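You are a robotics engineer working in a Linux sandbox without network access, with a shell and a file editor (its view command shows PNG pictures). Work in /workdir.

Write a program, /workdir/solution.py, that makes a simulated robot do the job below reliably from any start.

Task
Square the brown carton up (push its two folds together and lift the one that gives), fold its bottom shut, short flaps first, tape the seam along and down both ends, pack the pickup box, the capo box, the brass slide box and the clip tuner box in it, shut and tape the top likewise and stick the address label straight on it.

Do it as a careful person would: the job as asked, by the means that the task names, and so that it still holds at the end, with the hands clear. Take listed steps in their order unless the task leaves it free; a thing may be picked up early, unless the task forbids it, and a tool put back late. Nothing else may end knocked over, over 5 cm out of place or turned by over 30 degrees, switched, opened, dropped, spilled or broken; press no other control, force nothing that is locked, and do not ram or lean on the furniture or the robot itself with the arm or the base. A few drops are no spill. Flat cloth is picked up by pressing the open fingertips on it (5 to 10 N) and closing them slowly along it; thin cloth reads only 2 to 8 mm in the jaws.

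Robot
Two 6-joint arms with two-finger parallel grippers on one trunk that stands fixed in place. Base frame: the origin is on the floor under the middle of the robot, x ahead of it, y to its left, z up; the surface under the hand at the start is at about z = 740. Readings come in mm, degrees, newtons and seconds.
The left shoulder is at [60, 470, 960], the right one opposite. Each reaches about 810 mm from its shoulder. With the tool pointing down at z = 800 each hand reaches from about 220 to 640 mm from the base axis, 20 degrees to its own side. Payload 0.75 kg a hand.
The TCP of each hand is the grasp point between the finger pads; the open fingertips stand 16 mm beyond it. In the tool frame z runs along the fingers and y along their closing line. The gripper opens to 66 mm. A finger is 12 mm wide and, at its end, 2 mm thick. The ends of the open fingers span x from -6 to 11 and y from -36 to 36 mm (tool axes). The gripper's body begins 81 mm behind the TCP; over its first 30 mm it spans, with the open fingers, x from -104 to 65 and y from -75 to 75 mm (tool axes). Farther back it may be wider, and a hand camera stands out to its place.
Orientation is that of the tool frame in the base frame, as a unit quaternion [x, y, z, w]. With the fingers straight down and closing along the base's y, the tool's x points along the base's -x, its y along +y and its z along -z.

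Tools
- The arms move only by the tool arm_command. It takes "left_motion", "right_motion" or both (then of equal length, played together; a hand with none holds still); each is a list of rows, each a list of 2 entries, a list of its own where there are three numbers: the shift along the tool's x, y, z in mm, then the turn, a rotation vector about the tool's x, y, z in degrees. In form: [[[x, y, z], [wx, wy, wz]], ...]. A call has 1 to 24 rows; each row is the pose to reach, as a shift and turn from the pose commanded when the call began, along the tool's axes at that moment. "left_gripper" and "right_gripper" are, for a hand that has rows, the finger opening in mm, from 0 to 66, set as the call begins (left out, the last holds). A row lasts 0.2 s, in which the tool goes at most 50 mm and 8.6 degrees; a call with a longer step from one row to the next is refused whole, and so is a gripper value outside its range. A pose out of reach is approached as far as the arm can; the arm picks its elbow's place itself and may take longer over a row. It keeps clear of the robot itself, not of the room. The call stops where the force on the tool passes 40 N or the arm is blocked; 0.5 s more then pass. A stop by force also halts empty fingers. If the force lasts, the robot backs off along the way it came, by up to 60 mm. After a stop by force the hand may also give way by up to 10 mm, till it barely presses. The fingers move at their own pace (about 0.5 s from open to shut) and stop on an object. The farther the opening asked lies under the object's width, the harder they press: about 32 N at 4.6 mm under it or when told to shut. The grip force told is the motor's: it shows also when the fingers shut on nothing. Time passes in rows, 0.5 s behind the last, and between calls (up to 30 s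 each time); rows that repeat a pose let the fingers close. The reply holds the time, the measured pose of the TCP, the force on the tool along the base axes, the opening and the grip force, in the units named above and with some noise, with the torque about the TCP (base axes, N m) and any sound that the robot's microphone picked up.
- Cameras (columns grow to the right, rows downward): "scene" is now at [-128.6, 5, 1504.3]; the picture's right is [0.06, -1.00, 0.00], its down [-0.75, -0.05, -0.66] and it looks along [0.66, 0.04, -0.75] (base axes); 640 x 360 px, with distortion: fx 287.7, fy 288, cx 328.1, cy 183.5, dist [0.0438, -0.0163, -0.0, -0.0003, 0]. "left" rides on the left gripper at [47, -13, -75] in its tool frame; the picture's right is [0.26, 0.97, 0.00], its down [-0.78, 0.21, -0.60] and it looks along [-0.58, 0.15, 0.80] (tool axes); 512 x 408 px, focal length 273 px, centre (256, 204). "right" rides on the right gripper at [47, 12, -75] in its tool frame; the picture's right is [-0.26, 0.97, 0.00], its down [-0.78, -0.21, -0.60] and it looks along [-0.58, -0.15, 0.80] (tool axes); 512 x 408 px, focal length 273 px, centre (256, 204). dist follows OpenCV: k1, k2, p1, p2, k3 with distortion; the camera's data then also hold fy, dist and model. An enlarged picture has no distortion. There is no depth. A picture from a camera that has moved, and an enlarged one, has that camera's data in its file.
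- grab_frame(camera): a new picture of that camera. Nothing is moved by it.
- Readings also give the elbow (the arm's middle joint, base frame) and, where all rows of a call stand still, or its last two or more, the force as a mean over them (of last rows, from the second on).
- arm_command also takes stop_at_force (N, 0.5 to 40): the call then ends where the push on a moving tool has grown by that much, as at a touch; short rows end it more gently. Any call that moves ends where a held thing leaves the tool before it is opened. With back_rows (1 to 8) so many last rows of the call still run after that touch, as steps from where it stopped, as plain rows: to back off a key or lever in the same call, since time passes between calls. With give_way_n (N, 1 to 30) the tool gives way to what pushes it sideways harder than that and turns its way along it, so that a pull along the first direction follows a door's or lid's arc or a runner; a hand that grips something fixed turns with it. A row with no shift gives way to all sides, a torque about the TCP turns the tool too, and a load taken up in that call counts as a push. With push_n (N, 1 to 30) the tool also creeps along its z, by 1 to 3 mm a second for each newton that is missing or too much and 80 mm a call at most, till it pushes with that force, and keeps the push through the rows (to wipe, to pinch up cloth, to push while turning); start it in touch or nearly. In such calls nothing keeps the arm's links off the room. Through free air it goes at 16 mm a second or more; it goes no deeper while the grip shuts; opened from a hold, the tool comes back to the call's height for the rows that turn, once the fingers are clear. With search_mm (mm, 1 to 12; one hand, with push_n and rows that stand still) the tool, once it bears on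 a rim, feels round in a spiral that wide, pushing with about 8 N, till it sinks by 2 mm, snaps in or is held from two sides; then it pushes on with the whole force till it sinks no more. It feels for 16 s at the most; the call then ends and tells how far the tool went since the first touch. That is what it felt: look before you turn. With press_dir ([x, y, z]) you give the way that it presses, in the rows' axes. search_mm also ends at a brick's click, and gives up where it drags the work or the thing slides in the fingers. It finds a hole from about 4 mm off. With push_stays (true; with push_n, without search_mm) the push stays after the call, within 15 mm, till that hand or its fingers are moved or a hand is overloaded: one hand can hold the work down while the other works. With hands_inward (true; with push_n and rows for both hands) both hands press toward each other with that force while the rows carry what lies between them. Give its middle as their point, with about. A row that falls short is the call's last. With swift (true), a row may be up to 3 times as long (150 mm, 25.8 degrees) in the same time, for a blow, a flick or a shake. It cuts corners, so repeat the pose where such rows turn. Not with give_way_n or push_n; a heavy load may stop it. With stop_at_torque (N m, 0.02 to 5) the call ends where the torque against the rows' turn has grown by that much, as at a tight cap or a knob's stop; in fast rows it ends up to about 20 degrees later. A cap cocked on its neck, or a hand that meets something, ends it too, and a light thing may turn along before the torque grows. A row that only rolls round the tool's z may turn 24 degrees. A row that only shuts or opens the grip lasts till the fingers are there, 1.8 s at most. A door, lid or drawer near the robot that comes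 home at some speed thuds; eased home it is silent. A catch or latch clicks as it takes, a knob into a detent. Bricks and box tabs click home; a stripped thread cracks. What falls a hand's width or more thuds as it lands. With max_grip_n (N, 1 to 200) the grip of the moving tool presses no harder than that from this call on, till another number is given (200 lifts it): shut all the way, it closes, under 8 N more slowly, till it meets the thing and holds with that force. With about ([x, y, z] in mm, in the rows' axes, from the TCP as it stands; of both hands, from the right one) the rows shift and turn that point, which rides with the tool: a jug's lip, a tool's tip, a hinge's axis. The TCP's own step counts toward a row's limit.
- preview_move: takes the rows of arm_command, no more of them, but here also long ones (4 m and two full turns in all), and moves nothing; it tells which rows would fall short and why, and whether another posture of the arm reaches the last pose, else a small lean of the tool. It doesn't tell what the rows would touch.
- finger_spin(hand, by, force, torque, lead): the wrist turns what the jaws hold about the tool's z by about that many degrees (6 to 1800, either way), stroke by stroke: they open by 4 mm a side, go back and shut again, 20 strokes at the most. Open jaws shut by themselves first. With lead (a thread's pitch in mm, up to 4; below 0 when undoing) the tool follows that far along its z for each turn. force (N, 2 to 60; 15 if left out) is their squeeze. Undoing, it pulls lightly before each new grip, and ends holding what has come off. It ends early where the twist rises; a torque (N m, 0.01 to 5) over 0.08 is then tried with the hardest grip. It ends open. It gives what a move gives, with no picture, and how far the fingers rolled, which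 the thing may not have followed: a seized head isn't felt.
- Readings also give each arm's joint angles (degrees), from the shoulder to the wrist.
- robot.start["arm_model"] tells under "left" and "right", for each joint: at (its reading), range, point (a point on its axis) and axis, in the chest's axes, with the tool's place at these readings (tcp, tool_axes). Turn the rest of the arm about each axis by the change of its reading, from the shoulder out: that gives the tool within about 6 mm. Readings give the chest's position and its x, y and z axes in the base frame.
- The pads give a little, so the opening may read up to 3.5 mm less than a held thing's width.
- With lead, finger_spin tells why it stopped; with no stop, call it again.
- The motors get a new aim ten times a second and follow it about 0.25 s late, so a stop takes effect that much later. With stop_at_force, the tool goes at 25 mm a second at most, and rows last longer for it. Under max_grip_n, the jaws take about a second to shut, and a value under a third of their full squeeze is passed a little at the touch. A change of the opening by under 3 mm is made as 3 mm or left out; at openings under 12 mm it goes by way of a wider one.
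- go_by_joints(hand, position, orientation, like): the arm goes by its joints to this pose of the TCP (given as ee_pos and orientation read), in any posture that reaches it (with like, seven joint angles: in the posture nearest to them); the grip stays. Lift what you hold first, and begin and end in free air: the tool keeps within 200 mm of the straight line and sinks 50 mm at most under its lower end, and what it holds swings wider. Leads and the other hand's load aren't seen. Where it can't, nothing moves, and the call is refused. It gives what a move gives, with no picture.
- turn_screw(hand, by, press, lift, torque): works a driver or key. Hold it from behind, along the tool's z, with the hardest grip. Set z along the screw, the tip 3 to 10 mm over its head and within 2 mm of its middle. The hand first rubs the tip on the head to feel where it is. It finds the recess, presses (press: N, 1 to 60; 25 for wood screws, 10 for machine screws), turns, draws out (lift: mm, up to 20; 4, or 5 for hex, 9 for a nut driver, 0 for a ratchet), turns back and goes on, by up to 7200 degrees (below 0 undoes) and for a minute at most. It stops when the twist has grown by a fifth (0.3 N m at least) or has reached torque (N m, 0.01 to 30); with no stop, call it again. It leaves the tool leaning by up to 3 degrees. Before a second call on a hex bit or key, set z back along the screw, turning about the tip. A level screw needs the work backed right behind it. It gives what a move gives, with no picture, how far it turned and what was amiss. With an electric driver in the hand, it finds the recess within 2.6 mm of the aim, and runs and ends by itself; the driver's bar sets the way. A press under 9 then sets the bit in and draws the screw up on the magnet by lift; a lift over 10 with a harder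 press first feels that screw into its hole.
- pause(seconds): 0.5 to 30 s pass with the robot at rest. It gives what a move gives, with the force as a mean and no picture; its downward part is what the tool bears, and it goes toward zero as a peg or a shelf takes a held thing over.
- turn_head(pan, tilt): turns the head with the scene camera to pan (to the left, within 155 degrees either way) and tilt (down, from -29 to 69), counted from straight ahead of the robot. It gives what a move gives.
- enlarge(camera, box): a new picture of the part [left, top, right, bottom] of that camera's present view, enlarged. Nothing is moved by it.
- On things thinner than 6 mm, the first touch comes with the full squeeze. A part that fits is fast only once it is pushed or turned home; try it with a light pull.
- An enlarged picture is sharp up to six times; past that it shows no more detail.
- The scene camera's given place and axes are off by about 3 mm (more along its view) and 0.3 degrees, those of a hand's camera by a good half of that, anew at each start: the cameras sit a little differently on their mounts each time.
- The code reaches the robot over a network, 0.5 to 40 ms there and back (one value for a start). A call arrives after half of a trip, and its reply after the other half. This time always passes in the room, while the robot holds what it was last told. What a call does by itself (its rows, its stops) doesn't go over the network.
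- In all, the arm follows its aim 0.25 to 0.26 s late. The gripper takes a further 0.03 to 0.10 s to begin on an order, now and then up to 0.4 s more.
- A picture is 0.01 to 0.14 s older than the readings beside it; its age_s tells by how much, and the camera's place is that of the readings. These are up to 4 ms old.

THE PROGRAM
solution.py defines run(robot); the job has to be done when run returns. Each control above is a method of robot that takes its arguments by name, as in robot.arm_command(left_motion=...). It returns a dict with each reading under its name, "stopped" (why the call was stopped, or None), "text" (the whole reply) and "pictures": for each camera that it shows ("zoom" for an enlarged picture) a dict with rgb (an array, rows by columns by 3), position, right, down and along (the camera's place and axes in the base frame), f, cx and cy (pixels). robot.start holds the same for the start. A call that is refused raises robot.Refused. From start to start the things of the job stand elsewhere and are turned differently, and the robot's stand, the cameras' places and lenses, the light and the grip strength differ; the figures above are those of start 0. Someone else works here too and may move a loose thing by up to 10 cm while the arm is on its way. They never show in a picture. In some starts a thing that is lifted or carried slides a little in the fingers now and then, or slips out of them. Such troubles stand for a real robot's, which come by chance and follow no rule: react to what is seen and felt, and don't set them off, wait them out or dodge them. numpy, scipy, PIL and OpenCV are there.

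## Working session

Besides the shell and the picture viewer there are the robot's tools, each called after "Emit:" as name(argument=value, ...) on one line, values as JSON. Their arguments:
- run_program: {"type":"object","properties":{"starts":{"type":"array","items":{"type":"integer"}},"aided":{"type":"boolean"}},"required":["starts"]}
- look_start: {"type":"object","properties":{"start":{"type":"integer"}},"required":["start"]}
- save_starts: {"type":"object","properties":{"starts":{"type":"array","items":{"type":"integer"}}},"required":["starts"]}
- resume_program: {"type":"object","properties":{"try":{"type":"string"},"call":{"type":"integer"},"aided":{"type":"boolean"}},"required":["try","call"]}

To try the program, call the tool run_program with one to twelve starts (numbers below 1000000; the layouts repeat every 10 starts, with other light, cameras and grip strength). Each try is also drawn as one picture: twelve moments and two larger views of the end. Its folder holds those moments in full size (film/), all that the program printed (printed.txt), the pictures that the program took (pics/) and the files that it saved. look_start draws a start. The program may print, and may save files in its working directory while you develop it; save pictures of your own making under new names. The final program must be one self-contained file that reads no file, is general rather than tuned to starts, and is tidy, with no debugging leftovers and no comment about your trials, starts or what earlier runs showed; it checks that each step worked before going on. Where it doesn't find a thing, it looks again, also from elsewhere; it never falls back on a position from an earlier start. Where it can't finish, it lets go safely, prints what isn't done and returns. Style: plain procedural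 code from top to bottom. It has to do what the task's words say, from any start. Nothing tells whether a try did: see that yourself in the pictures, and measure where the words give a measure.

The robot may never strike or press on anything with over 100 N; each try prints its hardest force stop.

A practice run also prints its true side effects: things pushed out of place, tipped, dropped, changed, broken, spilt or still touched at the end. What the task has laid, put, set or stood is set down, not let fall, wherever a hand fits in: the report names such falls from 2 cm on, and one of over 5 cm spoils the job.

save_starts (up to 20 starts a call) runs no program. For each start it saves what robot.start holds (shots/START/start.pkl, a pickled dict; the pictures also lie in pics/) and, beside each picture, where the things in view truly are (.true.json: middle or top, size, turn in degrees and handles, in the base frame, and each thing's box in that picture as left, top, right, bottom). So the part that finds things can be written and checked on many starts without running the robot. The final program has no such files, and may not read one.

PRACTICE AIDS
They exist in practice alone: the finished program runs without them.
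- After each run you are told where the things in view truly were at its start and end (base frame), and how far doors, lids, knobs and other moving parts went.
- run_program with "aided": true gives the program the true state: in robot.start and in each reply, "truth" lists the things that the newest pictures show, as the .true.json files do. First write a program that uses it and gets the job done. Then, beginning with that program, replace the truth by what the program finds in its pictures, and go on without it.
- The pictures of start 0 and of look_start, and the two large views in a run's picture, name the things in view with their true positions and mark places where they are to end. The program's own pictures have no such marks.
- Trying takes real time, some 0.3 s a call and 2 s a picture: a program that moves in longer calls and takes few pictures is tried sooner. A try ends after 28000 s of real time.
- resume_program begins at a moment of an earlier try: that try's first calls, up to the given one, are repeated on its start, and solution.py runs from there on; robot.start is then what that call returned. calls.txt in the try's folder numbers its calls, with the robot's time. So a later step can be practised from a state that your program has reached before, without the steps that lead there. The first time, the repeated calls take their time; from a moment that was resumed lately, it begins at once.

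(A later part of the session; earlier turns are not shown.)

```bash
cd /workdir; cat src/20_cam.py src/30_see.py src/40_find.py
```

```text
# ---------------------------------------------------------------- cameras

def as_view(picture, camera="scene"):
    rotation = Rotation.from_matrix(np.column_stack([picture[k] for k in ("right", "down", "along")])).as_matrix()
    return SimpleNamespace(rgb=np.asarray(picture["rgb"]), frame=pose(picture["position"], rotation),
                           f=picture["f"], centre=vec(picture["cx"], picture["cy"]) - 0.5, camera=camera)


def corrected(view, error):
    return SimpleNamespace(**{**vars(view), "frame": error @ view.frame})


def project(view, points):
    local = place(inverse(view.frame), points)
    return view.centre + view.f * local[..., :2] / np.maximum(local[..., 2:], 1)


def on_plane(view, pixels, point, normal=UP):
    """Where the rays through the pixels meet a plane."""
    flat = (np.asarray(pixels, float) - view.centre) / view.f
    rays = flat @ view.frame[:3, :2].T + view.frame[:3, 2]
    origin = view.frame[:3, 3]
    return origin + rays * ((point - origin) @ normal / (rays @ normal))[..., None]


def look(point, height):
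    """An enlarged picture from the head camera that is so many mm high at a point."""
    size = np.array(S.head.rgb.shape[1::-1])
    half = size * min(height * S.head.f / place(inverse(S.head.frame), point)[2] / size[1], 1) / 2
    middle = np.clip(project(S.head, point), half, size - half)
    reply = S.robot.enlarge(camera="scene", box=[int(v) for v in np.r_[middle - half, middle + half]])
    return corrected(as_view(reply["pictures"]["zoom"]), S.head_error)


def camera_error(hand, joints):
    return tool_pose(hand, joints + S.offset[hand]) @ S.mount_error[hand] @ inverse(read_pose(hand, joints))


def hand_look(hand):
    """A picture from a hand's camera, with the place where that camera truly is."""
    view = as_view(S.robot.grab_frame(camera=hand)["pictures"][hand], hand)
    return corrected(view, camera_error(hand, read_joints(hand)))


def grey(view):
    return cv2.cvtColor(view.rgb, cv2.COLOR_RGB2GRAY)


def local_contrast(image):
    mean = cv2.GaussianBlur(image.astype(np.float32), (0, 0), 8)
    return np.clip(128 + 200 * (image - mean) / (mean + 10), 0, 255).astype(np.uint8)


# ---------------------------------------------------------------- calibration

LEAFLET_LEAN = 30
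# Places and rolls of a hand's camera, on its own side, from which it looks at the leaflet.
STATIONS = (((430, 50, 1000), 135), ((300, 100, 1150), 180), ((300, 100, 1150), 0), ((300, 300, 980), -90),
            ((430, 330, 1100), 180), ((430, 330, 1100), 90), ((300, 300, 980), 90))


def find_leaflet():
    """The middle of the leaflet: the densest patch of print behind the work."""
    view = look(vec(730, 0, 860), 560)
    corners = cv2.goodFeaturesToTrack(local_contrast(grey(view)), 400, 0.05, 3)[:, 0]
    points = on_plane(view, corners, UP * 870)
    near = np.linalg.norm(points[:, None] - points, axis=2) < 220
    return np.median(points[near[near.sum(1).argmax()]], axis=0)


def match_print(reference, view):
    """Pixels of the same flat print in two pictures, or None."""
    first, second = grey(reference), grey(view)
    sift = cv2.SIFT_create(2000, contrastThreshold=0.02)
    (keys_a, marks_a), (keys_b, marks_b) = sift.detectAndCompute(first, None), sift.detectAndCompute(second, None)
    pairs = [m for m, n in cv2.BFMatcher().knnMatch(marks_b, marks_a, k=2) if m.distance < 0.8 * n.distance]
    here = np.float32([keys_a[m.trainIdx].pt for m in pairs])
    there = np.float32([keys_b[m.queryIdx].pt for m in pairs])
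    corners = cv2.goodFeaturesToTrack(first, 400, 0.03, 6)[:, 0]
    for tolerance in (2.0, 0.6, 0.6):
        mapping, fits = cv2.findHomography(here, there, cv2.RANSAC, tolerance) if len(here) >= 15 else (None, None)
        if mapping is None or fits.sum() < 15:
            return None
        result = here[fits[:, 0] > 0], there[fits[:, 0] > 0]
        warped = cv2.warpPerspective(second, mapping, first.shape[::-1], flags=cv2.WARP_INVERSE_MAP | cv2.INTER_CUBIC)
        moved, found, error = cv2.calcOpticalFlowPyrLK(local_contrast(cv2.GaussianBlur(first, (0, 0), 0.9)),
                                                       local_contrast(warped), corners, None, maxLevel=1)
        good = (found[:, 0] > 0) & (error[:, 0] < 15)
        here, there = corners[good], cv2.perspectiveTransform(moved[None], mapping)[0][good]
    return result if len(result[0]) >= 30 else None


def fit_errors(reference, middle, shots, touches):
    """Find the errors of the head camera and of each arm's mount, joints and camera. Returns the misfit in pixels."""
    spread = np.r_[3, 3, 3, 0.3, 0.3, 0.3, 30, 0.1, 100,
                   [2, 1, 1, 4, 4, 4, 2, 2, 2, 0.2, 0.2, 0.2, 4, 4, 4, 0.5, 0.5, 0.5] * 2]

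    def adopt(values):
        x = values * spread
        S.head_error = pose(reference.frame[:3, 3] + x[:3], turn(x[3:6])) @ pose(-reference.frame[:3, 3])
        for hand, y in zip(HANDS, x[9:].reshape(2, 18)):
            S.joints[hand], S.offset[hand] = S.joints[hand] + y[:6] - S.offset[hand], y[:6]
            S.mount_error[hand] = pose(y[6:9], turn(y[9:12]))
            S.base[hand] = pose(shoulder(hand) + y[12:15], turn(y[15:])) @ pose(-shoulder(hand))
        leaning = turn(UP, x[6]) @ turn(Y, LEAFLET_LEAN + x[7])
        return middle + leaning[:, 0] * x[8], leaning

    def printed(pixels, point, leaning):
        return on_plane(corrected(reference, S.head_error), pixels, point, leaning[:, 0])

    def misfit(values):
        plane = adopt(values)
        errors = [(project(corrected(view, camera_error(hand, joints)), printed(here, *plane)) - there).ravel()
                  * 6 / np.sqrt(len(here)) for hand, joints, view, here, there in shots]
        heights = [place(tool_pose(hand, joints + S.offset[hand]), TIP)[2] - TABLE for hand, joints in touches]
        return np.r_[values, heights, np.concatenate(errors)]

    values = least_squares(misfit, least_squares(misfit, np.zeros(len(spread))).x, loss="soft_l1").x
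    point, leaning = adopt(values)
    centre = printed(np.vstack([shot[3] for shot in shots]), point, leaning).mean(0)
    S.leaflet = flat_pose(*(centre - leaning[:, 2] * (centre[2] - TABLE) / leaning[2, 2])[:2], bearing(leaning[:, 0]))
    return np.linalg.norm(misfit(values)[len(values) + len(touches):]) / 6 / np.sqrt(len(shots))


def shoot_leaflet(hand, reference, middle):
    """Pictures of the leaflet from a hand in several postures, matched with the head camera's."""
    shots = []
    for (x, y, z), roll in STATIONS:
        eye = vec(min(x, middle[0] - 290), y * SIDE[hand] + middle[1] / 2, z)
        camera = pose(eye, axes(middle - eye, -UP) @ turn(UP, roll * SIDE[hand]))
        joints = joints_for(hand, camera @ inverse(S.mount[hand]))
        if joint_margin(hand, joints) > 3 and room_for(hand, [joints]) > 20:
            travel(hand, joints, gap=66)
            view = as_view(S.robot.grab_frame(camera=hand)["pictures"][hand], hand)
            matched = match_print(reference, view)
            if matched:
                shots.append((hand, read_joints(hand), view, *matched))
    park(hand)
    return shots


def feel_table(hand):
    """Joint readings at which the fingertips rest on bare spots of the table."""
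    touches = []
    for wish in ((300, 250), (560, 250)):
        view = look(vec(440, 330 * SIDE[hand], TABLE), 520)
        bare = cv2.distanceTransform(colours(view)["table"].astype(np.uint8), cv2.DIST_L2, 3)
        spots = on_plane(view, np.argwhere(bare > 26)[::5, ::-1], UP * TABLE)
        for spot in sorted(spots, key=lambda spot: np.linalg.norm(spot[:2] - vec(1, SIDE[hand]) * wish))[:300]:
            above = tip_at(spot + UP * 110, pointing(0))
            if joint_margin(hand, joints_for(hand, above)) > 3 and room_for(hand, [joints_for(hand, above)]) > 15:
                travel(hand, above, gap=0)
                if not nudge(hand, -UP * 92, step=12):
                    push(hand, -UP, 3, hold=12)
                    touches += [(hand, read_joints(hand))] * bool(abs(place(actual(hand), TIP)[2] - TABLE) < 14)
                move(**{hand: above})
                break
        park(hand)
    return touches


def calibrate():
    """Find how far the arms truly are from their readings, by the leaflet's print and the table's top."""
    S.blocks["things"] = block(flat_pose(600, 0, 0), (900, 1400, 90))
    park(*HANDS)
    S.robot.turn_head(pan=0, tilt=45)
    S.head = as_view(S.robot.grab_frame(camera="scene")["pictures"]["scene"])
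    S.white["scene"] = white_point(look(vec(480, 0, TABLE), 900))
    for _ in range(3):
        S.head_error = np.eye(4)
        middle = find_leaflet()
        S.blocks["leaflet"] = block(flat_pose(middle[0] + 20, middle[1], 0), (260, 480, 270))
        reference = look(middle, 420)
        shots = [shoot_leaflet(hand, reference, middle) for hand in HANDS]
        if min(map(len, shots)) >= 4 and fit_errors(reference, middle, sum(shots, []), []) < 1.5:
            break
    else:
        raise Failed("the arms could not be calibrated on the leaflet")
    S.blocks["leaflet"] = block(S.leaflet @ pose(0, turn(Y, LEAFLET_LEAN)) @ pose(X * 80), (160, 480, 315))
    fit_errors(reference, middle, sum(shots, []), feel_table("left") + feel_table("right"))
    del S.blocks["things"]

# ---------------------------------------------------------------- colours and outlines

# Ranges of hue (degrees) and saturation, in logarithmic colour ratios with white at zero.
COLOURS = {"table": (-175, -130, 0.16, 0.37), "green": (-165, -128, 0.37, 9), "blue": (115, 160, 0.2, 9),
           "red": (-25, 12, 0.45, 9), "brown": (-80, -38, 0.21, 0.56), "orange": (-68, -45, 0.56, 9),
           "yellow": (-90, -70, 0.6, 9)}


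def colour_ratios(view):
    light = np.log(cv2.GaussianBlur(view.rgb.astype(np.float32), (0, 0), 0.8) + 4)
    return np.dstack([light[..., 0] - light[..., 1], light[..., 2] - light[..., 1], light[..., 1]])


def white_point(view):
    """The colour ratios and brightness that white has in a picture, judged by the green table."""
    ratios = colour_ratios(view)
    return np.median(ratios[(ratios[..., 0] < -0.11) & (ratios[..., 1] < 0)], axis=0) + (0.23, 0.12, 0.84)


def colours(view):
    """A mask for each colour, and for white and dark."""
    ratios = colour_ratios(view) - S.white[view.camera]
    hue, strength = np.degrees(np.arctan2(ratios[..., 1], ratios[..., 0])), np.hypot(ratios[..., 0], ratios[..., 1])
    masks = {name: (hue > a) & (hue <= b) & (strength > c) & (strength <= d) for name, (a, b, c, d) in COLOURS.items()}
    masks["white"] = (strength < 0.16) & (ratios[..., 2] > -0.6)
    masks["dark"] = (strength < 0.2) & (ratios[..., 2] < -0.85) & ~masks["table"]
    return masks


def prism(outline, low, high):
    """The faces of a prism over a convex outline with an even number of corners, as quadrangles."""
    bottom, top = (np.c_[outline, np.full(len(outline), z)] for z in (low, high))
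    sides = [[bottom[i - 1], bottom[i], top[i], top[i - 1]] for i in range(len(outline))]
    caps = [ring[[i, i + 1, -i - 2, -i - 1]] for ring in (bottom, top) for i in range(len(outline) // 2 - 1)]
    return np.array(sides + caps)


def cuboid(size, x=0.0, y=0.0, low=0.0):
    return prism(vec([1, 1], [-1, 1], [-1, -1], [1, -1]) * size[:2] / 2 + (x, y), low, low + size[2])


def drum(x, y, radius, low, high):
    angles = np.arange(0, 360, 22.5)
    return prism(np.c_[x + radius * cos(angles), y + radius * sin(angles)], low, high)


def outline(view, faces):
    """The pixels that these faces cover."""
    mask = np.zeros(view.rgb.shape[:2], np.uint8)
    for corners in np.round(project(view, faces) * 16).clip(-1e6, 1e6).astype(np.int32):
        cv2.fillConvexPoly(mask, corners, 1, cv2.LINE_8, 4)
    return mask


def covered(view, faces, weights):
    """The sum of the weights over the pixels that the faces cover."""
    mask = outline(view, faces)
    return cv2.mean(weights, mask)[0] * cv2.countNonZero(mask)


def climb(merit, start, steps, rounds=2):
    """The values near start with the highest merit; steps gives the scale of each."""
    best = np.array(start, float)
    for k in range(rounds):
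        simplex = np.vstack([np.zeros(len(best)), np.eye(len(best)) * (-0.5) ** k])
        found = minimize(lambda x: -merit(best + x * steps), simplex[0], method="Nelder-Mead",
                         options={"initial_simplex": simplex, "xatol": 0.03, "fatol": 1e9, "adaptive": True})
        best = best + found.x * steps
    return best, -found.fun


def blobs(view, mask, height, least):
    """The patches of a mask that cover at least so many mm^2 of a level plane, largest first, as points."""
    mask = cv2.morphologyEx(mask.astype(np.uint8), cv2.MORPH_OPEN, np.ones((2, 2)))
    mask = cv2.morphologyEx(mask, cv2.MORPH_CLOSE, np.ones((5, 5)))
    found = []
    for contour in cv2.findContours(mask, cv2.RETR_EXTERNAL, cv2.CHAIN_APPROX_NONE)[0]:
        points = on_plane(view, contour[:, 0], UP * height)[:, :2].astype(np.float32)
        found.append((cv2.contourArea(points), points))
    return [points for area, points in sorted(found, key=lambda entry: -entry[0]) if area >= least]


def rectangle(points):
    """The middle, length, width and bearing of the smallest rectangle round the points."""
    middle, (a, b), angle = cv2.minAreaRect(points)
    return vec(*middle), max(a, b), min(a, b), angle if a >= b else angle + 90


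# ---------------------------------------------------------------- the things on the table

BOXES = {"pickup": ("blue", vec(95, 54, 36)), "capo": ("red", vec(95, 50, 26)),
         "brass slide": ("yellow", vec(72, 34, 34)), "clip tuner": ("green", vec(68, 52, 30))}
LABEL, LABEL_HEIGHT = vec(114, 76, 0), 815.0
# The tape gun's frame has its origin in the roller, x from the handle to the roller, z along the axle.
ROLL_AT = vec(-106, 59, 0)
ROLL, HANDLE = drum(*ROLL_AT[:2], 54, -24, 24), cuboid(vec(126, 22, 32), -229, 33.6, -16)


def evidence(masks, *names):
    """Per pixel: 1 for these colours, 0 for print and for what may be the robot, -1 for other colours."""
    mine = np.any([masks[name] for name in names], axis=0)
    foreign = np.any([masks[name] for name in COLOURS if name not in names], axis=0)
    return mine.astype(np.float32) - foreign


def fit_lying(view, parts, guesses):
    """The place on the table where parts, each a pair of faces and pixel weights, fit best, and how well."""
    def merit(values):
        return sum(covered(view, place(flat_pose(*values), faces), weights) for faces, weights in parts)

    values, score = climb(merit, max(guesses, key=merit), vec(5, 5, 5))
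    frame = flat_pose(*values)
    seen = sum(covered(view, place(frame, faces), np.maximum(np.abs(weights), 0.2)) for faces, weights in parts)
    return frame, score / max(seen, 1)


def refit(view, frame, size, weights):
    """The shift and turn in its own frame with which a block fits best, and the mean weight that it then covers."""
    weights = weights.astype(np.float32)

    def faces(values):
        return place(frame @ flat_pose(*values, 0), cuboid(size))

    change, score = climb(lambda values: covered(view, faces(values), weights) - np.sum((values * (2, 1, 1)) ** 2),
                          np.zeros(3), vec(4, 4, 3))
    return change, score / max(outline(view, faces(change)).sum(), 1)


def on_table(points, margin=0):
    """Whether a patch lies on the part of the table that is in front of the leaflet or beside it."""
    middle = np.r_[points.mean(0), TABLE]
    ahead, aside, _ = place(inverse(S.leaflet), middle)
    return 150 < middle[0] < 850 and abs(middle[1]) < 680 and (ahead < -margin or abs(aside) > 230 + ahead * 0.25)


def find_box(view, name, floor=TABLE):
    """The pose and size of a box as it lies, on whichever face, or None."""
    colour, size = BOXES[name]
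    weights = evidence(colours(view), colour)
    if S.gun is not None:
        weights[outline(view, place(S.gun, np.vstack([ROLL, HANDLE * (1.02, 1, 1.3)]))) > 0] = 0
    found = []
    for points in [points for points in blobs(view, weights > 0, floor + 15, 700) if on_table(points)][:2]:
        hull = cv2.convexHull(points)[:, 0]
        weights[cv2.erode(outline(view, [np.c_[hull, np.full(len(hull), floor + 15)]]), np.ones((5, 5))) > 0] = 1
        guesses = [np.r_[points.mean(0) + (shift, 0), yaw] for yaw in range(0, 180, 15) for shift in (0, -15)]
        for bonus, lying in ((1.05, size), (1, size[[0, 2, 1]]), (1, size[[1, 2, 0]])):
            faces = cuboid(lying, low=floor - TABLE)
            frame, quality = fit_lying(view, [(faces, weights)], guesses)
            found.append((bonus * covered(view, place(frame, faces), weights), quality, frame, lying))
    _, quality, frame, lying = max(found, key=lambda entry: entry[0], default=(0, 0, None, None))
    return block(shifted(frame, UP * (floor - TABLE)), lying) if quality > 0.6 else None


def find_gun(view):
    """The pose of the tape gun lying on its side, or None."""
    masks = colours(view)
    for points in blobs(view, masks["orange"], TABLE + 30, 4000)[:1]:
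        level = pose(UP * 29 - ROLL_AT)
        parts = [(place(level, ROLL), evidence(masks, "orange", "red")), (place(level, HANDLE), evidence(masks, "red"))]
        frame, quality = fit_lying(view, parts, [np.r_[points.mean(0), yaw] for yaw in range(0, 360, 5)])
        if quality > 0.6:
            return frame @ level
    return None


def find_label(view):
    """The middle of the label on its feeder, with x from the free end into the feeder, or None."""
    masks = colours(view)
    for points in blobs(view, masks["white"], LABEL_HEIGHT, 6000):
        middle, length, width, yaw = rectangle(points)
        if abs(length - LABEL[0]) < 15 and abs(width - LABEL[1]) < 15 and on_table(points, 40):
            weights = np.where(masks["white"], 1, -1).astype(np.float32)
            weights[outline(view, place(flat_pose(*middle, yaw, LABEL_HEIGHT), cuboid(LABEL * 0.88))) > 0] = 1
            frame = fit_lying(view, [(cuboid(LABEL, low=LABEL_HEIGHT - TABLE), weights)], [np.r_[middle, yaw]])[0]
            feeder = cuboid(vec(120, 118, 75), 26)
            body = (~(masks["table"] | masks["white"])).astype(np.float32) - masks["table"]
            frame = max((frame, frame @ flat_pose(0, 0, 180, 0)), key=lambda end: covered(view, place(end, feeder), body))
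            return shifted(frame, UP * (LABEL_HEIGHT - TABLE))
    return None


def seek(finder, near=None, height=520):
    """What the finder sees: near a point first, then anywhere on the table, at last from the hands."""
    for point in [near] * (near is not None) + [vec(440, y, TABLE) for y in (0, -360, 360)]:
        found = finder(look(point, height if point is near else 520))
        if found is not None:
            return found
    for hand in [hand for hand in HANDS if hand not in S.busy]:
        for y in (380, 150):
            travel(hand, pose((330, y * SIDE[hand], 1050), pointing(-SIDE[hand] * 30, 10)), gap=66)
            found = finder(hand_look(hand))
            park(hand)
            if found is not None:
                return found
    return None


def gun_pose():
    """Where the tape gun is, on the table or in the right hand."""
    return actual("right") @ inverse(S.gun_grip) if S.gun is None else S.gun


def note_gun(frame):
    S.gun = frame
    S.blocks["roll"] = block(frame @ pose(ROLL_AT - UP * 29), (104, 104, 54))
    S.blocks["handle"] = block(frame @ pose((-231, 33.6, -29)), (130, 22, 46))
    S.blocks["roller"] = block(frame @ pose((-25, 15, -29)), (80, 60, 56))


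def survey():
    """Find the tape gun, the label and the boxes that are not packed yet."""
    park(*HANDS)
    views = [look(vec(440, y, TABLE), 520) for y in (-360, 360)]

    def locate(name, finder, views):
        found = next((found for found in map(finder, views) if found is not None), None)
        found = seek(finder) if found is None else found
        need(found is not None, f"the {name} was not found")
        return found

    note_gun(locate("tape gun", find_gun, views))
    S.label = locate("label", find_label, views[::-1])
    S.blocks["feeder"] = block(S.label @ pose((24, 0, TABLE - LABEL_HEIGHT)), (124, 118, 75))
    for name in S.unpacked:
        S.blocks[name] = locate(name + " box", lambda view: find_box(view, name), views)
```

```bash
cd /workdir; cat src/80_label.py src/90_run.py; cat dev/harness.py; cat dev/l.sh
```

```text
# ---------------------------------------------------------------- the label

# Where the label goes: along the middle of the front flap.
LABEL_ON_TOP = pose((0, 42, 3))


def label_held(label, held, along, height, pitch):
    """The tool's pose when the label's gripped end is at that place in a label's frame and slopes down so far."""
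    return label @ pose((along - LABEL[0] / 2, 0, height), turn(Y, pitch)) @ held


def laying_way(label, held):
    """Tool poses that touch the hanging label down with its far end and then draw it back flat."""
    return [label_held(label, held, LABEL[0] - 111 * sin(angle), 111 * cos(angle) + 25 * (angle < 15),
                       np.clip(90 - angle, 30, 55)) for angle in (14, 20, 30, 40, 50, 60, 70, 77, 82)]


def label_ways(target):
    """A pinch on the label's free end that suits the left arm, the way to it, and the way on to over the target."""
    options = []
    for oblique, pitch, side in product(range(-70, -9, 5), (15, 22, 30, 38), (1, -1)):
        held = tip_at(X * 11, axes(heading(oblique), UP * side))
        reach = [label_held(S.label, held, along, height, pitch) for along, height in ((-35, 70), (-32, 5), (0, 5))]
        peel = [label_held(S.label, held, *where) for where in ((-22, 22, pitch), (-25, 100, 30))]
        lay = laying_way(target, held)
        high, over = label_held(S.label, held, 60, 180, 45), shifted(lay[0], UP * 30)
        across = [between(high, over, share) for share in np.linspace(0, 1, 6)]
        margin = path_joints("left", reach + peel + across + lay)[1]
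        room = clearance(np.vstack([place(tool, hand_points(24)[8:]) for tool in reach + peel]), S.blocks.values())
        options.append((min(margin, 15) + 2 * min(room, 10) - abs(oblique + 25) / 10 - pitch / 10,
                        held, reach, peel + across))
    return max(options, key=lambda option: option[0])[1:]


def take_label(target):
    """Pinch the label's free end, peel it off and take it over the target. Returns the pinch."""
    for _ in range(4):
        survey()
        held, reach, carry = label_ways(target)
        travel("left", reach[0], 24)
        move(left=reach[1], step=12)
        again = find_label(look(S.label[:3, 3], 300))
        if again is not None and apart(again, S.label) < 6:
            if not move(left=reach[2], step=6, hold=1):
                grip("left", 0)
                move(left=carry[0], step=5)
                move(left=carry[1:], step=14, swing=4)
                if find_label(look(S.label[:3, 3], 300)) is None:
                    return held
                continue
        move(left=reach[1::-1], step=12, grips={"left": 24})
    raise Failed("the label could not be taken from its feeder")


def label_error(frame):
    """How far the label is shifted and turned from a frame over the carton, or None if it does not show there."""
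    view = look(frame[:3, 3], 240)
    masks = colours(view)
    change, share = refit(view, frame, LABEL, masks["white"] * 1.0 - (masks["brown"] | masks["orange"] | masks["table"]))
    return change if share > 0.4 else None


def dab(label, along, aside, height=0.0, force=0.0):
    """The right fingertips on the label."""
    return at(label, tip_at(vec(along, aside, height + 1), pointing(90, 22)), -UP * force)


def lay_label():
    """Lay the label on the carton, setting it straight before it sticks, and take the left fingers out from under it."""
    label = see_carton(UPRIGHT, [SHUT])[0] @ LABEL_ON_TOP
    held = take_label(label)
    label = aimed = see_carton(UPRIGHT, [SHUT])[0] @ LABEL_ON_TOP
    move(left=laying_way(aimed, held)[0], step=10, hold=6)
    move(left=laying_way(aimed, held)[1:-3], step=6, swing=3)
    for _ in range(3):
        move(left=laying_way(aimed, held)[-3], step=5, swing=2, hold=2)
        error = label_error(label @ pose((5, 0, 16), turn(Y, 20)))
        if error is None or np.all(np.abs(error) < (10, 4, 3)):
            break
        aimed = aimed @ inverse(flat_pose(*error, 0))
    move(left=laying_way(aimed, held)[-2:], step=5, swing=3)
    travel("right", dab(label, 40, 0, 60)[0], 0)
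    move(right=[dab(label, 40, 0, 10), dab(label, 40, 0, force=8)], step=8, hold=2)
    grip("left", 12)
    back = -aim("left")[:3, 2] * (1, 1, 0)
    nudge("left", back * 35, back * 60 + UP * 50, step=8)
    park("left")
    move(right=dab(label, 40, 0, 20))


def smooth_label():
    """Press the label down all over, and see that it lies straight."""
    park(*HANDS)
    label = see_carton(UPRIGHT, [SHUT])[0] @ LABEL_ON_TOP
    error = label_error(label)
    need(error is not None, "the label is not on the carton")
    label = label @ flat_pose(*error, 0)
    travel("right", dab(label, 22, -22, 50)[0], 44)
    for along, aside in product((22, 0, -22), (-22, 22)):
        move(right=[dab(label, along, aside, 12), dab(label, along, aside, force=10)], step=8, hold=2)
        move(right=dab(label, along, aside, 12))
    park("right")
    need(abs(error[2]) < 5, f"the label is {abs(error[2]):.0f} degrees askew")

# ---------------------------------------------------------------- the job

def begin(robot):
    S.robot, S.reading, S.heard, S.adrift = robot, robot.start, "", set(HANDS)
    S.head_error, S.gun, S.busy, S.unpacked = np.eye(4), None, set(), list(BOXES)
    S.blocks = {"table": block(flat_pose(600, 0, 0, TABLE - 200), (1200, 2400, 200)),
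                "stand": block(flat_pose(0, 0, 0, 633), (360, 1400, 200))}
    for name in ("offset", "joints", "force", "way", "sent", "gap", "load", "contact", "held", "base", "mount",
                 "mount_error", "white"):
        setattr(S, name, {})
    for hand in HANDS:
        S.offset[hand], S.base[hand], S.gap[hand] = np.zeros(6), np.eye(4), gap_of(hand)
        empty_hand(hand)
        view = as_view(robot.start["pictures"][hand], hand)
        S.mount[hand], S.white[hand] = inverse(actual(hand)) @ view.frame, white_point(view)
        anchor_command(hand)


def look_around():
    note_backdrop()
    S.work = flat_pose(max(405, S.table_edge + 105), -72, -38)


def let_go():
    """Set down what the hands hold, open them and take them out of the way."""
    for hand in HANDS[::-1]:
        if hand == "right" and S.gun is None and hand in S.busy:
            nudge(hand, UP * 40, step=10)
            put_gun_back()
        elif len(S.held[hand]):
            lower_box(hand, shifted(aim(hand), -UP * (aim(hand)[2, 3] - TABLE - 22)), int(aim(hand)[2, 3] - TABLE - 22))
        empty_hand(hand)
        move(**{hand: actual(hand)}, grips={hand: max(S.gap[hand], min(gap_of(hand) + 12, 66))}, hold=3)
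        S.busy.discard(hand)
    park(*HANDS)


STEPS = (("calibrate the arms", calibrate),
         ("look at the table", look_around),
         ("square the carton up", square_carton),
         ("stand it bottom up", stand_carton),
         ("shut and tape its bottom", lambda: seal(BOTTOM_UP)),
         ("turn it over", flip_carton),
         ("pack the boxes", pack_boxes),
         ("shut and tape its top", lambda: seal(UPRIGHT)),
         ("lay the label on it", lay_label),
         ("press the label down", smooth_label))


def attempt(action):
    """Do something. Returns what went wrong, or None."""
    try:
        action()
    except (Failed, S.robot.Refused, ValueError, cv2.error) as trouble:
        return str(trouble) or "an unknown fault"
    return None


def run(robot):
    begin(robot)
    for index, (name, step) in enumerate(STEPS):
        for _ in range(3):
            trouble = attempt(step)
            if trouble is None:
                break
            print(f"Trouble in the step '{name}': {trouble}.")
            attempt(let_go)
        else:
            print("Not done:", "; ".join(name for name, _ in STEPS[index:]) + ".")
            return
    print("Done: the carton is packed, taped and labelled.")
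"""dev harness: loads src/*.py as one module P, wraps the robot, checkpoints"""
import sys,os,glob,pickle,types,builtins,traceback,time
import numpy as np, cv2
np.set_printoptions(precision=1,suppress=True,linewidth=170)
def source(): return ''.join(open(f).read() for f in sorted(glob.glob('/workdir/src/*.py')))
def load():
    m=types.ModuleType('prog'); sys.modules['prog']=m; src=source(); fn=f'/tmp/prog_{os.getpid()}.py'; open(fn,'w').write(src)
    exec(compile(src,fn,'exec'),m.__dict__); return m
P=load(); S=P.S
def out(*a):
    with open('out.txt','a') as f: builtins.print(*a,file=f)
P.print=out
class D: n=0; truth={}; last={}; pics=[]; tag=''
class Proxy:
    def __init__(s,r): s._r=r; s.start=r.start; s.Refused=r.Refused
    def __getattr__(s,name):
        def f(**k):
            D.n+=1
            r=getattr(s._r,name)(**k)
            if r.get('stopped'): out(f'  [{D.n}] STOP',r['stopped'].replace('the force on the tool passed its limit ','').replace(' (the readings are from after the stop)','').replace('; the commanded pose is now the measured one',''))
            for key in r:
                if 'out of reach' in key or key=='heard' and set(r[key].replace(',','').split())-{'rip','snap'}: out(f'  [{D.n}]',key,':',r[key])
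            if 'truth' in r and r['pictures']:
                D.last={t['name'].replace('brown carton ',''):t for t in r['truth']}; D.truth.update(D.last)
            if r['pictures']:
                with open('views.pkl','ab') as fh: pickle.dump(dict(n=D.n,tag=D.tag,png={k:cv2.imencode('.png',np.asarray(v['rgb']))[1] for k,v in r['pictures'].items()},truth=D.last if 'truth' in r else None,pic={k:{a:b for a,b in v.items() if a!='rgb'} for k,v in r['pictures'].items()},head_error=getattr(S,'head_error',None),joints=dict(getattr(S,'joints',{})),cam_error=P.camera_error(k['camera'],P.read_joints(k['camera'])) if k.get('camera') in getattr(S,'mount_error',{}) else np.eye(4)),fh)
            return r
        return f
def ckpt(name,quiet=False):
    d={k:v for k,v in vars(S).items() if k!='robot'}; d['reading']={k:v for k,v in d['reading'].items() if k!='pictures'}
    pickle.dump(dict(S=d,n=D.n,truth=D.truth),open(f'ck_{name}.pkl','wb')); quiet or out(f'CKPT {name} {D.n} t={S.reading["time_s"]}')
def restore(path,robot=None):
    d=pickle.load(open('/workdir/runs/'+path,'rb')); vars(S).update(d['S']); D.n=d['n']; D.truth=d['truth']; S.robot=robot
    if 'backdrop' in d['S'] and 'backdrop_masks' not in d['S']:
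        lk=P.look; P.look=lambda p,h:S.backdrop; P.note_backdrop(); P.look=lk
    if hasattr(S,'white') and not isinstance(S.white,dict):
        n=int(path.split('/')[0].split('start')[1]); st=pickle.load(open(f'/workdir/shots/{n}/start.pkl','rb')) if os.path.exists(f'/workdir/shots/{n}') else None
        S.white={'scene':S.white,**{h:P.white_point(P.as_view(st['pictures'][h])) if st else S.white for h in P.HANDS}}
        for v in (S.head,getattr(S,'backdrop',S.head)): v.camera='scene'
def main(robot,body,ck=None):
    robot=Proxy(robot)
    try:
        if ck: restore(ck,robot)
        else: P.begin(robot)
        body()
    except Exception as e: out(repr(e),[f'{f.name}:{f.line[:60]}' for f in traceback.extract_tb(e.__traceback__) if 'harness' not in f.filename][-4:])
def flaps():
    t=D.last; c=t.get('brown carton',{})
    out('   T',' '.join(f"{''.join(w[0] for w in k.split())}={v['now']:.0f}" for k,v in t.items() if 'now' in v and abs(v['now'])>1.5 and k not in('back wall',)),'|',c.get('centre'),c.get('yaw'),c.get('tilt'),*[v for k,v in t.items() if 'tape' in k and 'gun' not in k])
def rep(tag='',hs=('left','right')):
    s=f'[{D.n}] {tag}'
    for h in hs:
        a,b=P.actual(h),P.aim(h); s+=f" | {h[0]} {a[:3,3]} e{a[:3,3]-b[:3,3]} r{P.turn_vector(a[:3,:3]@b[:3,:3].T)} gap{P.gap_of(h)}"
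    out(s)
def views(run):
    """all pictures of a run as corrected views with truth"""
    from PIL import Image
    res=[]; files=sorted(glob.glob(f'/workdir/runs/{run}/pics/*.png'),key=lambda f:int(os.path.basename(f).split('_')[0])); files=[f for f in files if not os.path.basename(f).startswith('000')]
    with open(f'/workdir/runs/{run}/views.pkl','rb') as f:
        while 1:
            try: d=pickle.load(f)
            except EOFError: return res
            for k,p in d['pic'].items():
                rgb=cv2.imdecode(d['png'][k],1) if 'png' in d else np.array(Image.open(files.pop(0)).convert('RGB'))
                v=P.corrected(P.as_view(dict(p,rgb=rgb),'scene' if k=='zoom' else k),d['head_error'] if k in('zoom','scene') else d.get('cam_error',np.eye(4)))
                v.n,v.tag,v.truth,v.kind,v.joints=d['n'],d['tag'],d['truth'],k,d['joints']; res.append(v)
class Fake:
    """ideal robot for dry runs of motions"""
    class Refused(Exception): pass
    def __init__(s,start): s.start=start; s.r={k:v for k,v in start.items() if k!='truth'}; s.r['pictures']={}; s.rows=0
    def put(s,h,T):
        q0=np.array(s.r[h+'_joint angles'])[P.READ_JOINTS]; q=P.joints_for(h,S.base[h]@T,q0)
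        assert q is not None,'fake: out of reach'
        if abs(q-q0).max()>30: builtins.print('!! jump',h,q0,q,D.n)
        if ((q<P.LIMITS[0]+.2)|(q>P.LIMITS[1]-.2)).any(): builtins.print('!! limit',h,q,D.n)
        s.r[h+'_joint angles']=np.insert(q,2,0).tolist(); s.r[h+'_ee_pos']=T[:3,3].tolist(); s.r[h+'_orientation']=P.Rotation.from_matrix(T[:3,:3]).as_quat().tolist()
    def arm_command(s,**k):
        for h in P.HANDS:
            last=S.sent[h]
            if h+'_gripper' in k: s.r[h+'_finger_gap']=k[h+'_gripper']
            for d,w in k.get(h+'_motion',[]):
                T=S.sent[h]@P.pose(d,P.turn(np.array(w))); c=P.inverse(last)@T; last=T; s.rows+=1
                if np.linalg.norm(c[:3,3])>50 or np.linalg.norm(P.turn_vector(c[:3,:3]))>8.6: builtins.print('!! row too long',h,D.n)
                s.put(h,T)
        return dict(s.r)
    def go_by_joints(s,hand,position,orientation,like): s.put(hand,P.pose(position,P.Rotation.from_quat(orientation).as_matrix())); return dict(s.r)
    def turn_head(s,**k): return dict(s.r)
    def pause(s,**k): return dict(s.r)
    def grab_frame(s,camera): return dict(s.r,pictures={camera:pickle.load(open('/workdir/shots/0/start.pkl','rb'))['pictures'][camera]})
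    def enlarge(s,**k): return dict(s.r,pictures={'zoom':s.grab_frame('scene')['pictures']['scene']})

PAL=dict(table=(40,80,50),green=(0,255,0),blue=(0,80,255),red=(255,0,0),brown=(200,160,110),orange=(255,120,0),yellow=(255,255,0),white=(255,255,255),dark=(70,70,70))
def seg(v):
    im=np.zeros_like(v.rgb); im[:]=(120,0,120)
    for k,m in P.colours(v).items(): im[m]=PAL[k]
    return im
def draw(v,faces,col=(0,255,255),im=None,k=1):
    if im is None: im=cv2.resize(v.rgb,None,fx=k,fy=k,interpolation=cv2.INTER_CUBIC)
    cv2.polylines(im,list(np.round(((P.project(v,faces)+.5)*k-.5)*16).astype(np.int32)),True,col,1,cv2.LINE_AA,4); return im
def sheet(ims,cols,sc=1,fn='/workdir/tmp/a.png'):
    h=max(i.shape[0] for i in ims); w=max(i.shape[1] for i in ims); M=np.zeros((-(-len(ims)//cols)*h,cols*w,3),np.uint8)
    for k,i in enumerate(ims): M[k//cols*h:k//cols*h+i.shape[0],k%cols*w:k%cols*w+i.shape[1]]=i
    cv2.imwrite(fn,cv2.resize(M,None,fx=sc,fy=sc,interpolation=cv2.INTER_AREA)[...,::-1])
def away(): S.robot.turn_head(pan=150,tilt=-25)
def replay(V):
    """make look() return the saved view whose centre is nearest to the point"""
    def look(p,h):
        return min(V,key=lambda v:np.linalg.norm(P.project(v,p)-(320,179))+300*abs(np.log(358*P.place(P.inverse(v.frame),p)[2]/v.f/h)))
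    P.look=look
def brief(x):
    if isinstance(x,np.ndarray) and x.shape==(4,4): return f'({x[0,3]:.0f},{x[1,3]:.0f},{x[2,3]:.0f}|{P.bearing(x[:,0]):.1f})'
    if isinstance(x,(tuple,list)) and len(x) and any(x[-1] is y for y in P.STAGES): return '..'
    if isinstance(x,list) and len(x) and isinstance(x[0],tuple): return f'<{len(x)}>'
    if isinstance(x,(tuple,list)): return '['+' '.join(map(brief,x[:6]))+']'
    if isinstance(x,np.ndarray): return str(x) if x.size<7 else '..'
    if isinstance(x,float): return f'{x:.2f}'
    return '..' if isinstance(x,types.SimpleNamespace) or callable(x) or isinstance(x,types.GeneratorType) else str(x)
def spy(*names,after=None,pic=None):
    for name in names:
        def w(*a,_f=getattr(P,name),_n=name,**k):
            ckpt(f'{D.n}_{_n}',True)
            r=_f(*a,**k); out(f'[{D.n}] {_n}',*map(brief,a),'->',brief(r))
            if after: after()
            return r
        setattr(P,name,w)
def peek(p=None,h=420):
    D.tag='peek'; P.look(P.vec(S.work[0,3],-40,860) if p is None else P.vec(*p),h); D.tag=''; flaps()
def steps(*names):
    for n in names:
        f,*a=n if isinstance(n,tuple) else (n,)
        getattr(P,f)(*a); ckpt(f+''.join(str(int(x)) for x in a))
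pr=builtins.print
def trace(p=None,h=420,names=('move',),hands=True):
    """picture + truth after every move"""
    for name in names:
        def w(*a,_f=getattr(P,name),**k):
            r=_f(*a,**k); hs=[x for x in P.HANDS if k.get(x) is not None]
            fr=[f for f in traceback.extract_stack() if 'prog_' in f.filename or 'solution' in f.filename]
            if hs: out(f'[{D.n}] {fr[-1].name}',*[f'{x[0]}{P.actual(x)[:3,3]} lag{P.lag(x)} r{P.turn_vector(P.actual(x)[:3,:3]@P.aim(x)[:3,:3].T).round()}' for x in hs]); peek(p,h)
            return r
        setattr(P,name,w)
def fest(h):
    """force that the tool exerts, from the joints' lag"""
    q=P.read_joints(h)+S.offset[h]; qs=P.joints_for(h,S.base[h]@S.sent[h],P.read_joints(h))-P.read_joints(h)
    l0=P.spring_lead(h,q,np.zeros(3))[0]; A=np.column_stack([P.spring_lead(h,q,e)[0]-l0 for e in np.eye(3)])
    return np.linalg.lstsq(A,qs-l0,rcond=None)[0]

def gunlog(top):
    G=P.inverse(top)@P.gun_pose(); out('      roller',G[:3,3],'lean',round(np.degrees(np.arctan2(G[0,0],-G[2,0]))),'gap',P.gap_of('right'),'F',fest('right')@top[:3,:3],'L',P.place(P.inverse(top),P.fingertips('left')),fest('left')@top[:3,:3],D.last.get('brown carton',{}).get('centre'))
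def farlook(rim):
    top=P.see_carton(rim,[P.SHUT])[0]; eye=P.place(top,(P.END+110,-150,40)); cam=P.pose(eye,P.axes(P.place(top,(P.END,0,-35))-eye,-P.UP))
    q=max((P.joints_for('right',cam@P.pose(0,P.turn(P.UP,r))@P.inverse(S.mount['right'])) for r in (0,90,-90,180)),key=lambda q:min(P.joint_margin('right',q),10)+(q is not None and min(P.room_for('right',[q]),30)))
    P.travel('right',q,66); D.tag='peek'; P.hand_look('right'); D.tag=''

def state():
    t=D.last; c=t.get('brown carton',{})
    return ' '.join(f"{''.join(w[0] for w in k.split())}={v['now']:.0f}" for k,v in t.items() if 'now' in v and abs(v['now'])>2.5 and abs(v['now']-90)>2.5 and k not in('back wall',))+f" @{np.array(c.get('centre',[0,0])[:2]).astype(int)} {c.get('yaw')}"
def whole(robot,ck=None,first=0,last=99,names=('drag_flat','slide_gun','open_tube','carry_box','sway_tube','shift_carton','fold_short_flap','fold_long_flap','hold_shut','take_gun','start_tape','end_tape','is_taped','turn_over','take_label','label_error'),gaze=True):
    """the real run(), with a checkpoint per step and per named function"""
    robot=Proxy(robot); log=[]
    for name in names:
        def w(*a,_f=getattr(P,name),_n=name,**k):
            n=D.n; ckpt(f'{n}_{_n}',True)
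            try: r=_f(*a,**k)
            except Exception: log.append(f'{n}:{_n}!'); raise
            x=[str(v) for v in a if isinstance(v,(str,int))][:2]
            log.append(f"{n}:{_n.replace('fold_','').replace('_flap','').replace('carry_box','')}{'('+x[0][:6]+')' if x else ''}"+('='+brief(r) if _n in('open_tube','is_taped','label_error') else '')); return r
        setattr(P,name,w)
    def wrapped(i,name,f):
        def g():
            ckpt(f'{D.n}_step{i}',True); n=D.n
            try: f()
            except Exception as e: log.append('EXC '+'>'.join(f.name for f in traceback.extract_tb(e.__traceback__) if 'harness' not in f.filename)+('' if isinstance(e,P.Failed) else repr(e))); raise
            finally:
                if i>1 or log: out(f'{n} s{i}',*log,state() if i in(2,4,7) else '')
                log.clear()
        return name,g
    P.STEPS=tuple(wrapped(i,*s) for i,s in enumerate(P.STEPS))[first:last+1]
    if ck: restore(ck,robot); P.begin=lambda r:None
    try: P.run(robot)
    except Exception as e: out('CRASH',repr(e))
    ckpt(f'{D.n}_end',True)
    if gaze: away()
#!/bin/bash
# l.sh [n]: out.txt of the last batch
cd /workdir; N=${1:-$(ls runs | sort -V | tail -1 | cut -d_ -f1)}; for d in runs/${N}_*; do echo "== $d"; cat $d/out.txt | grep -v "${2:-zzzz}" | cut -c1-${3:-190}; done
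```

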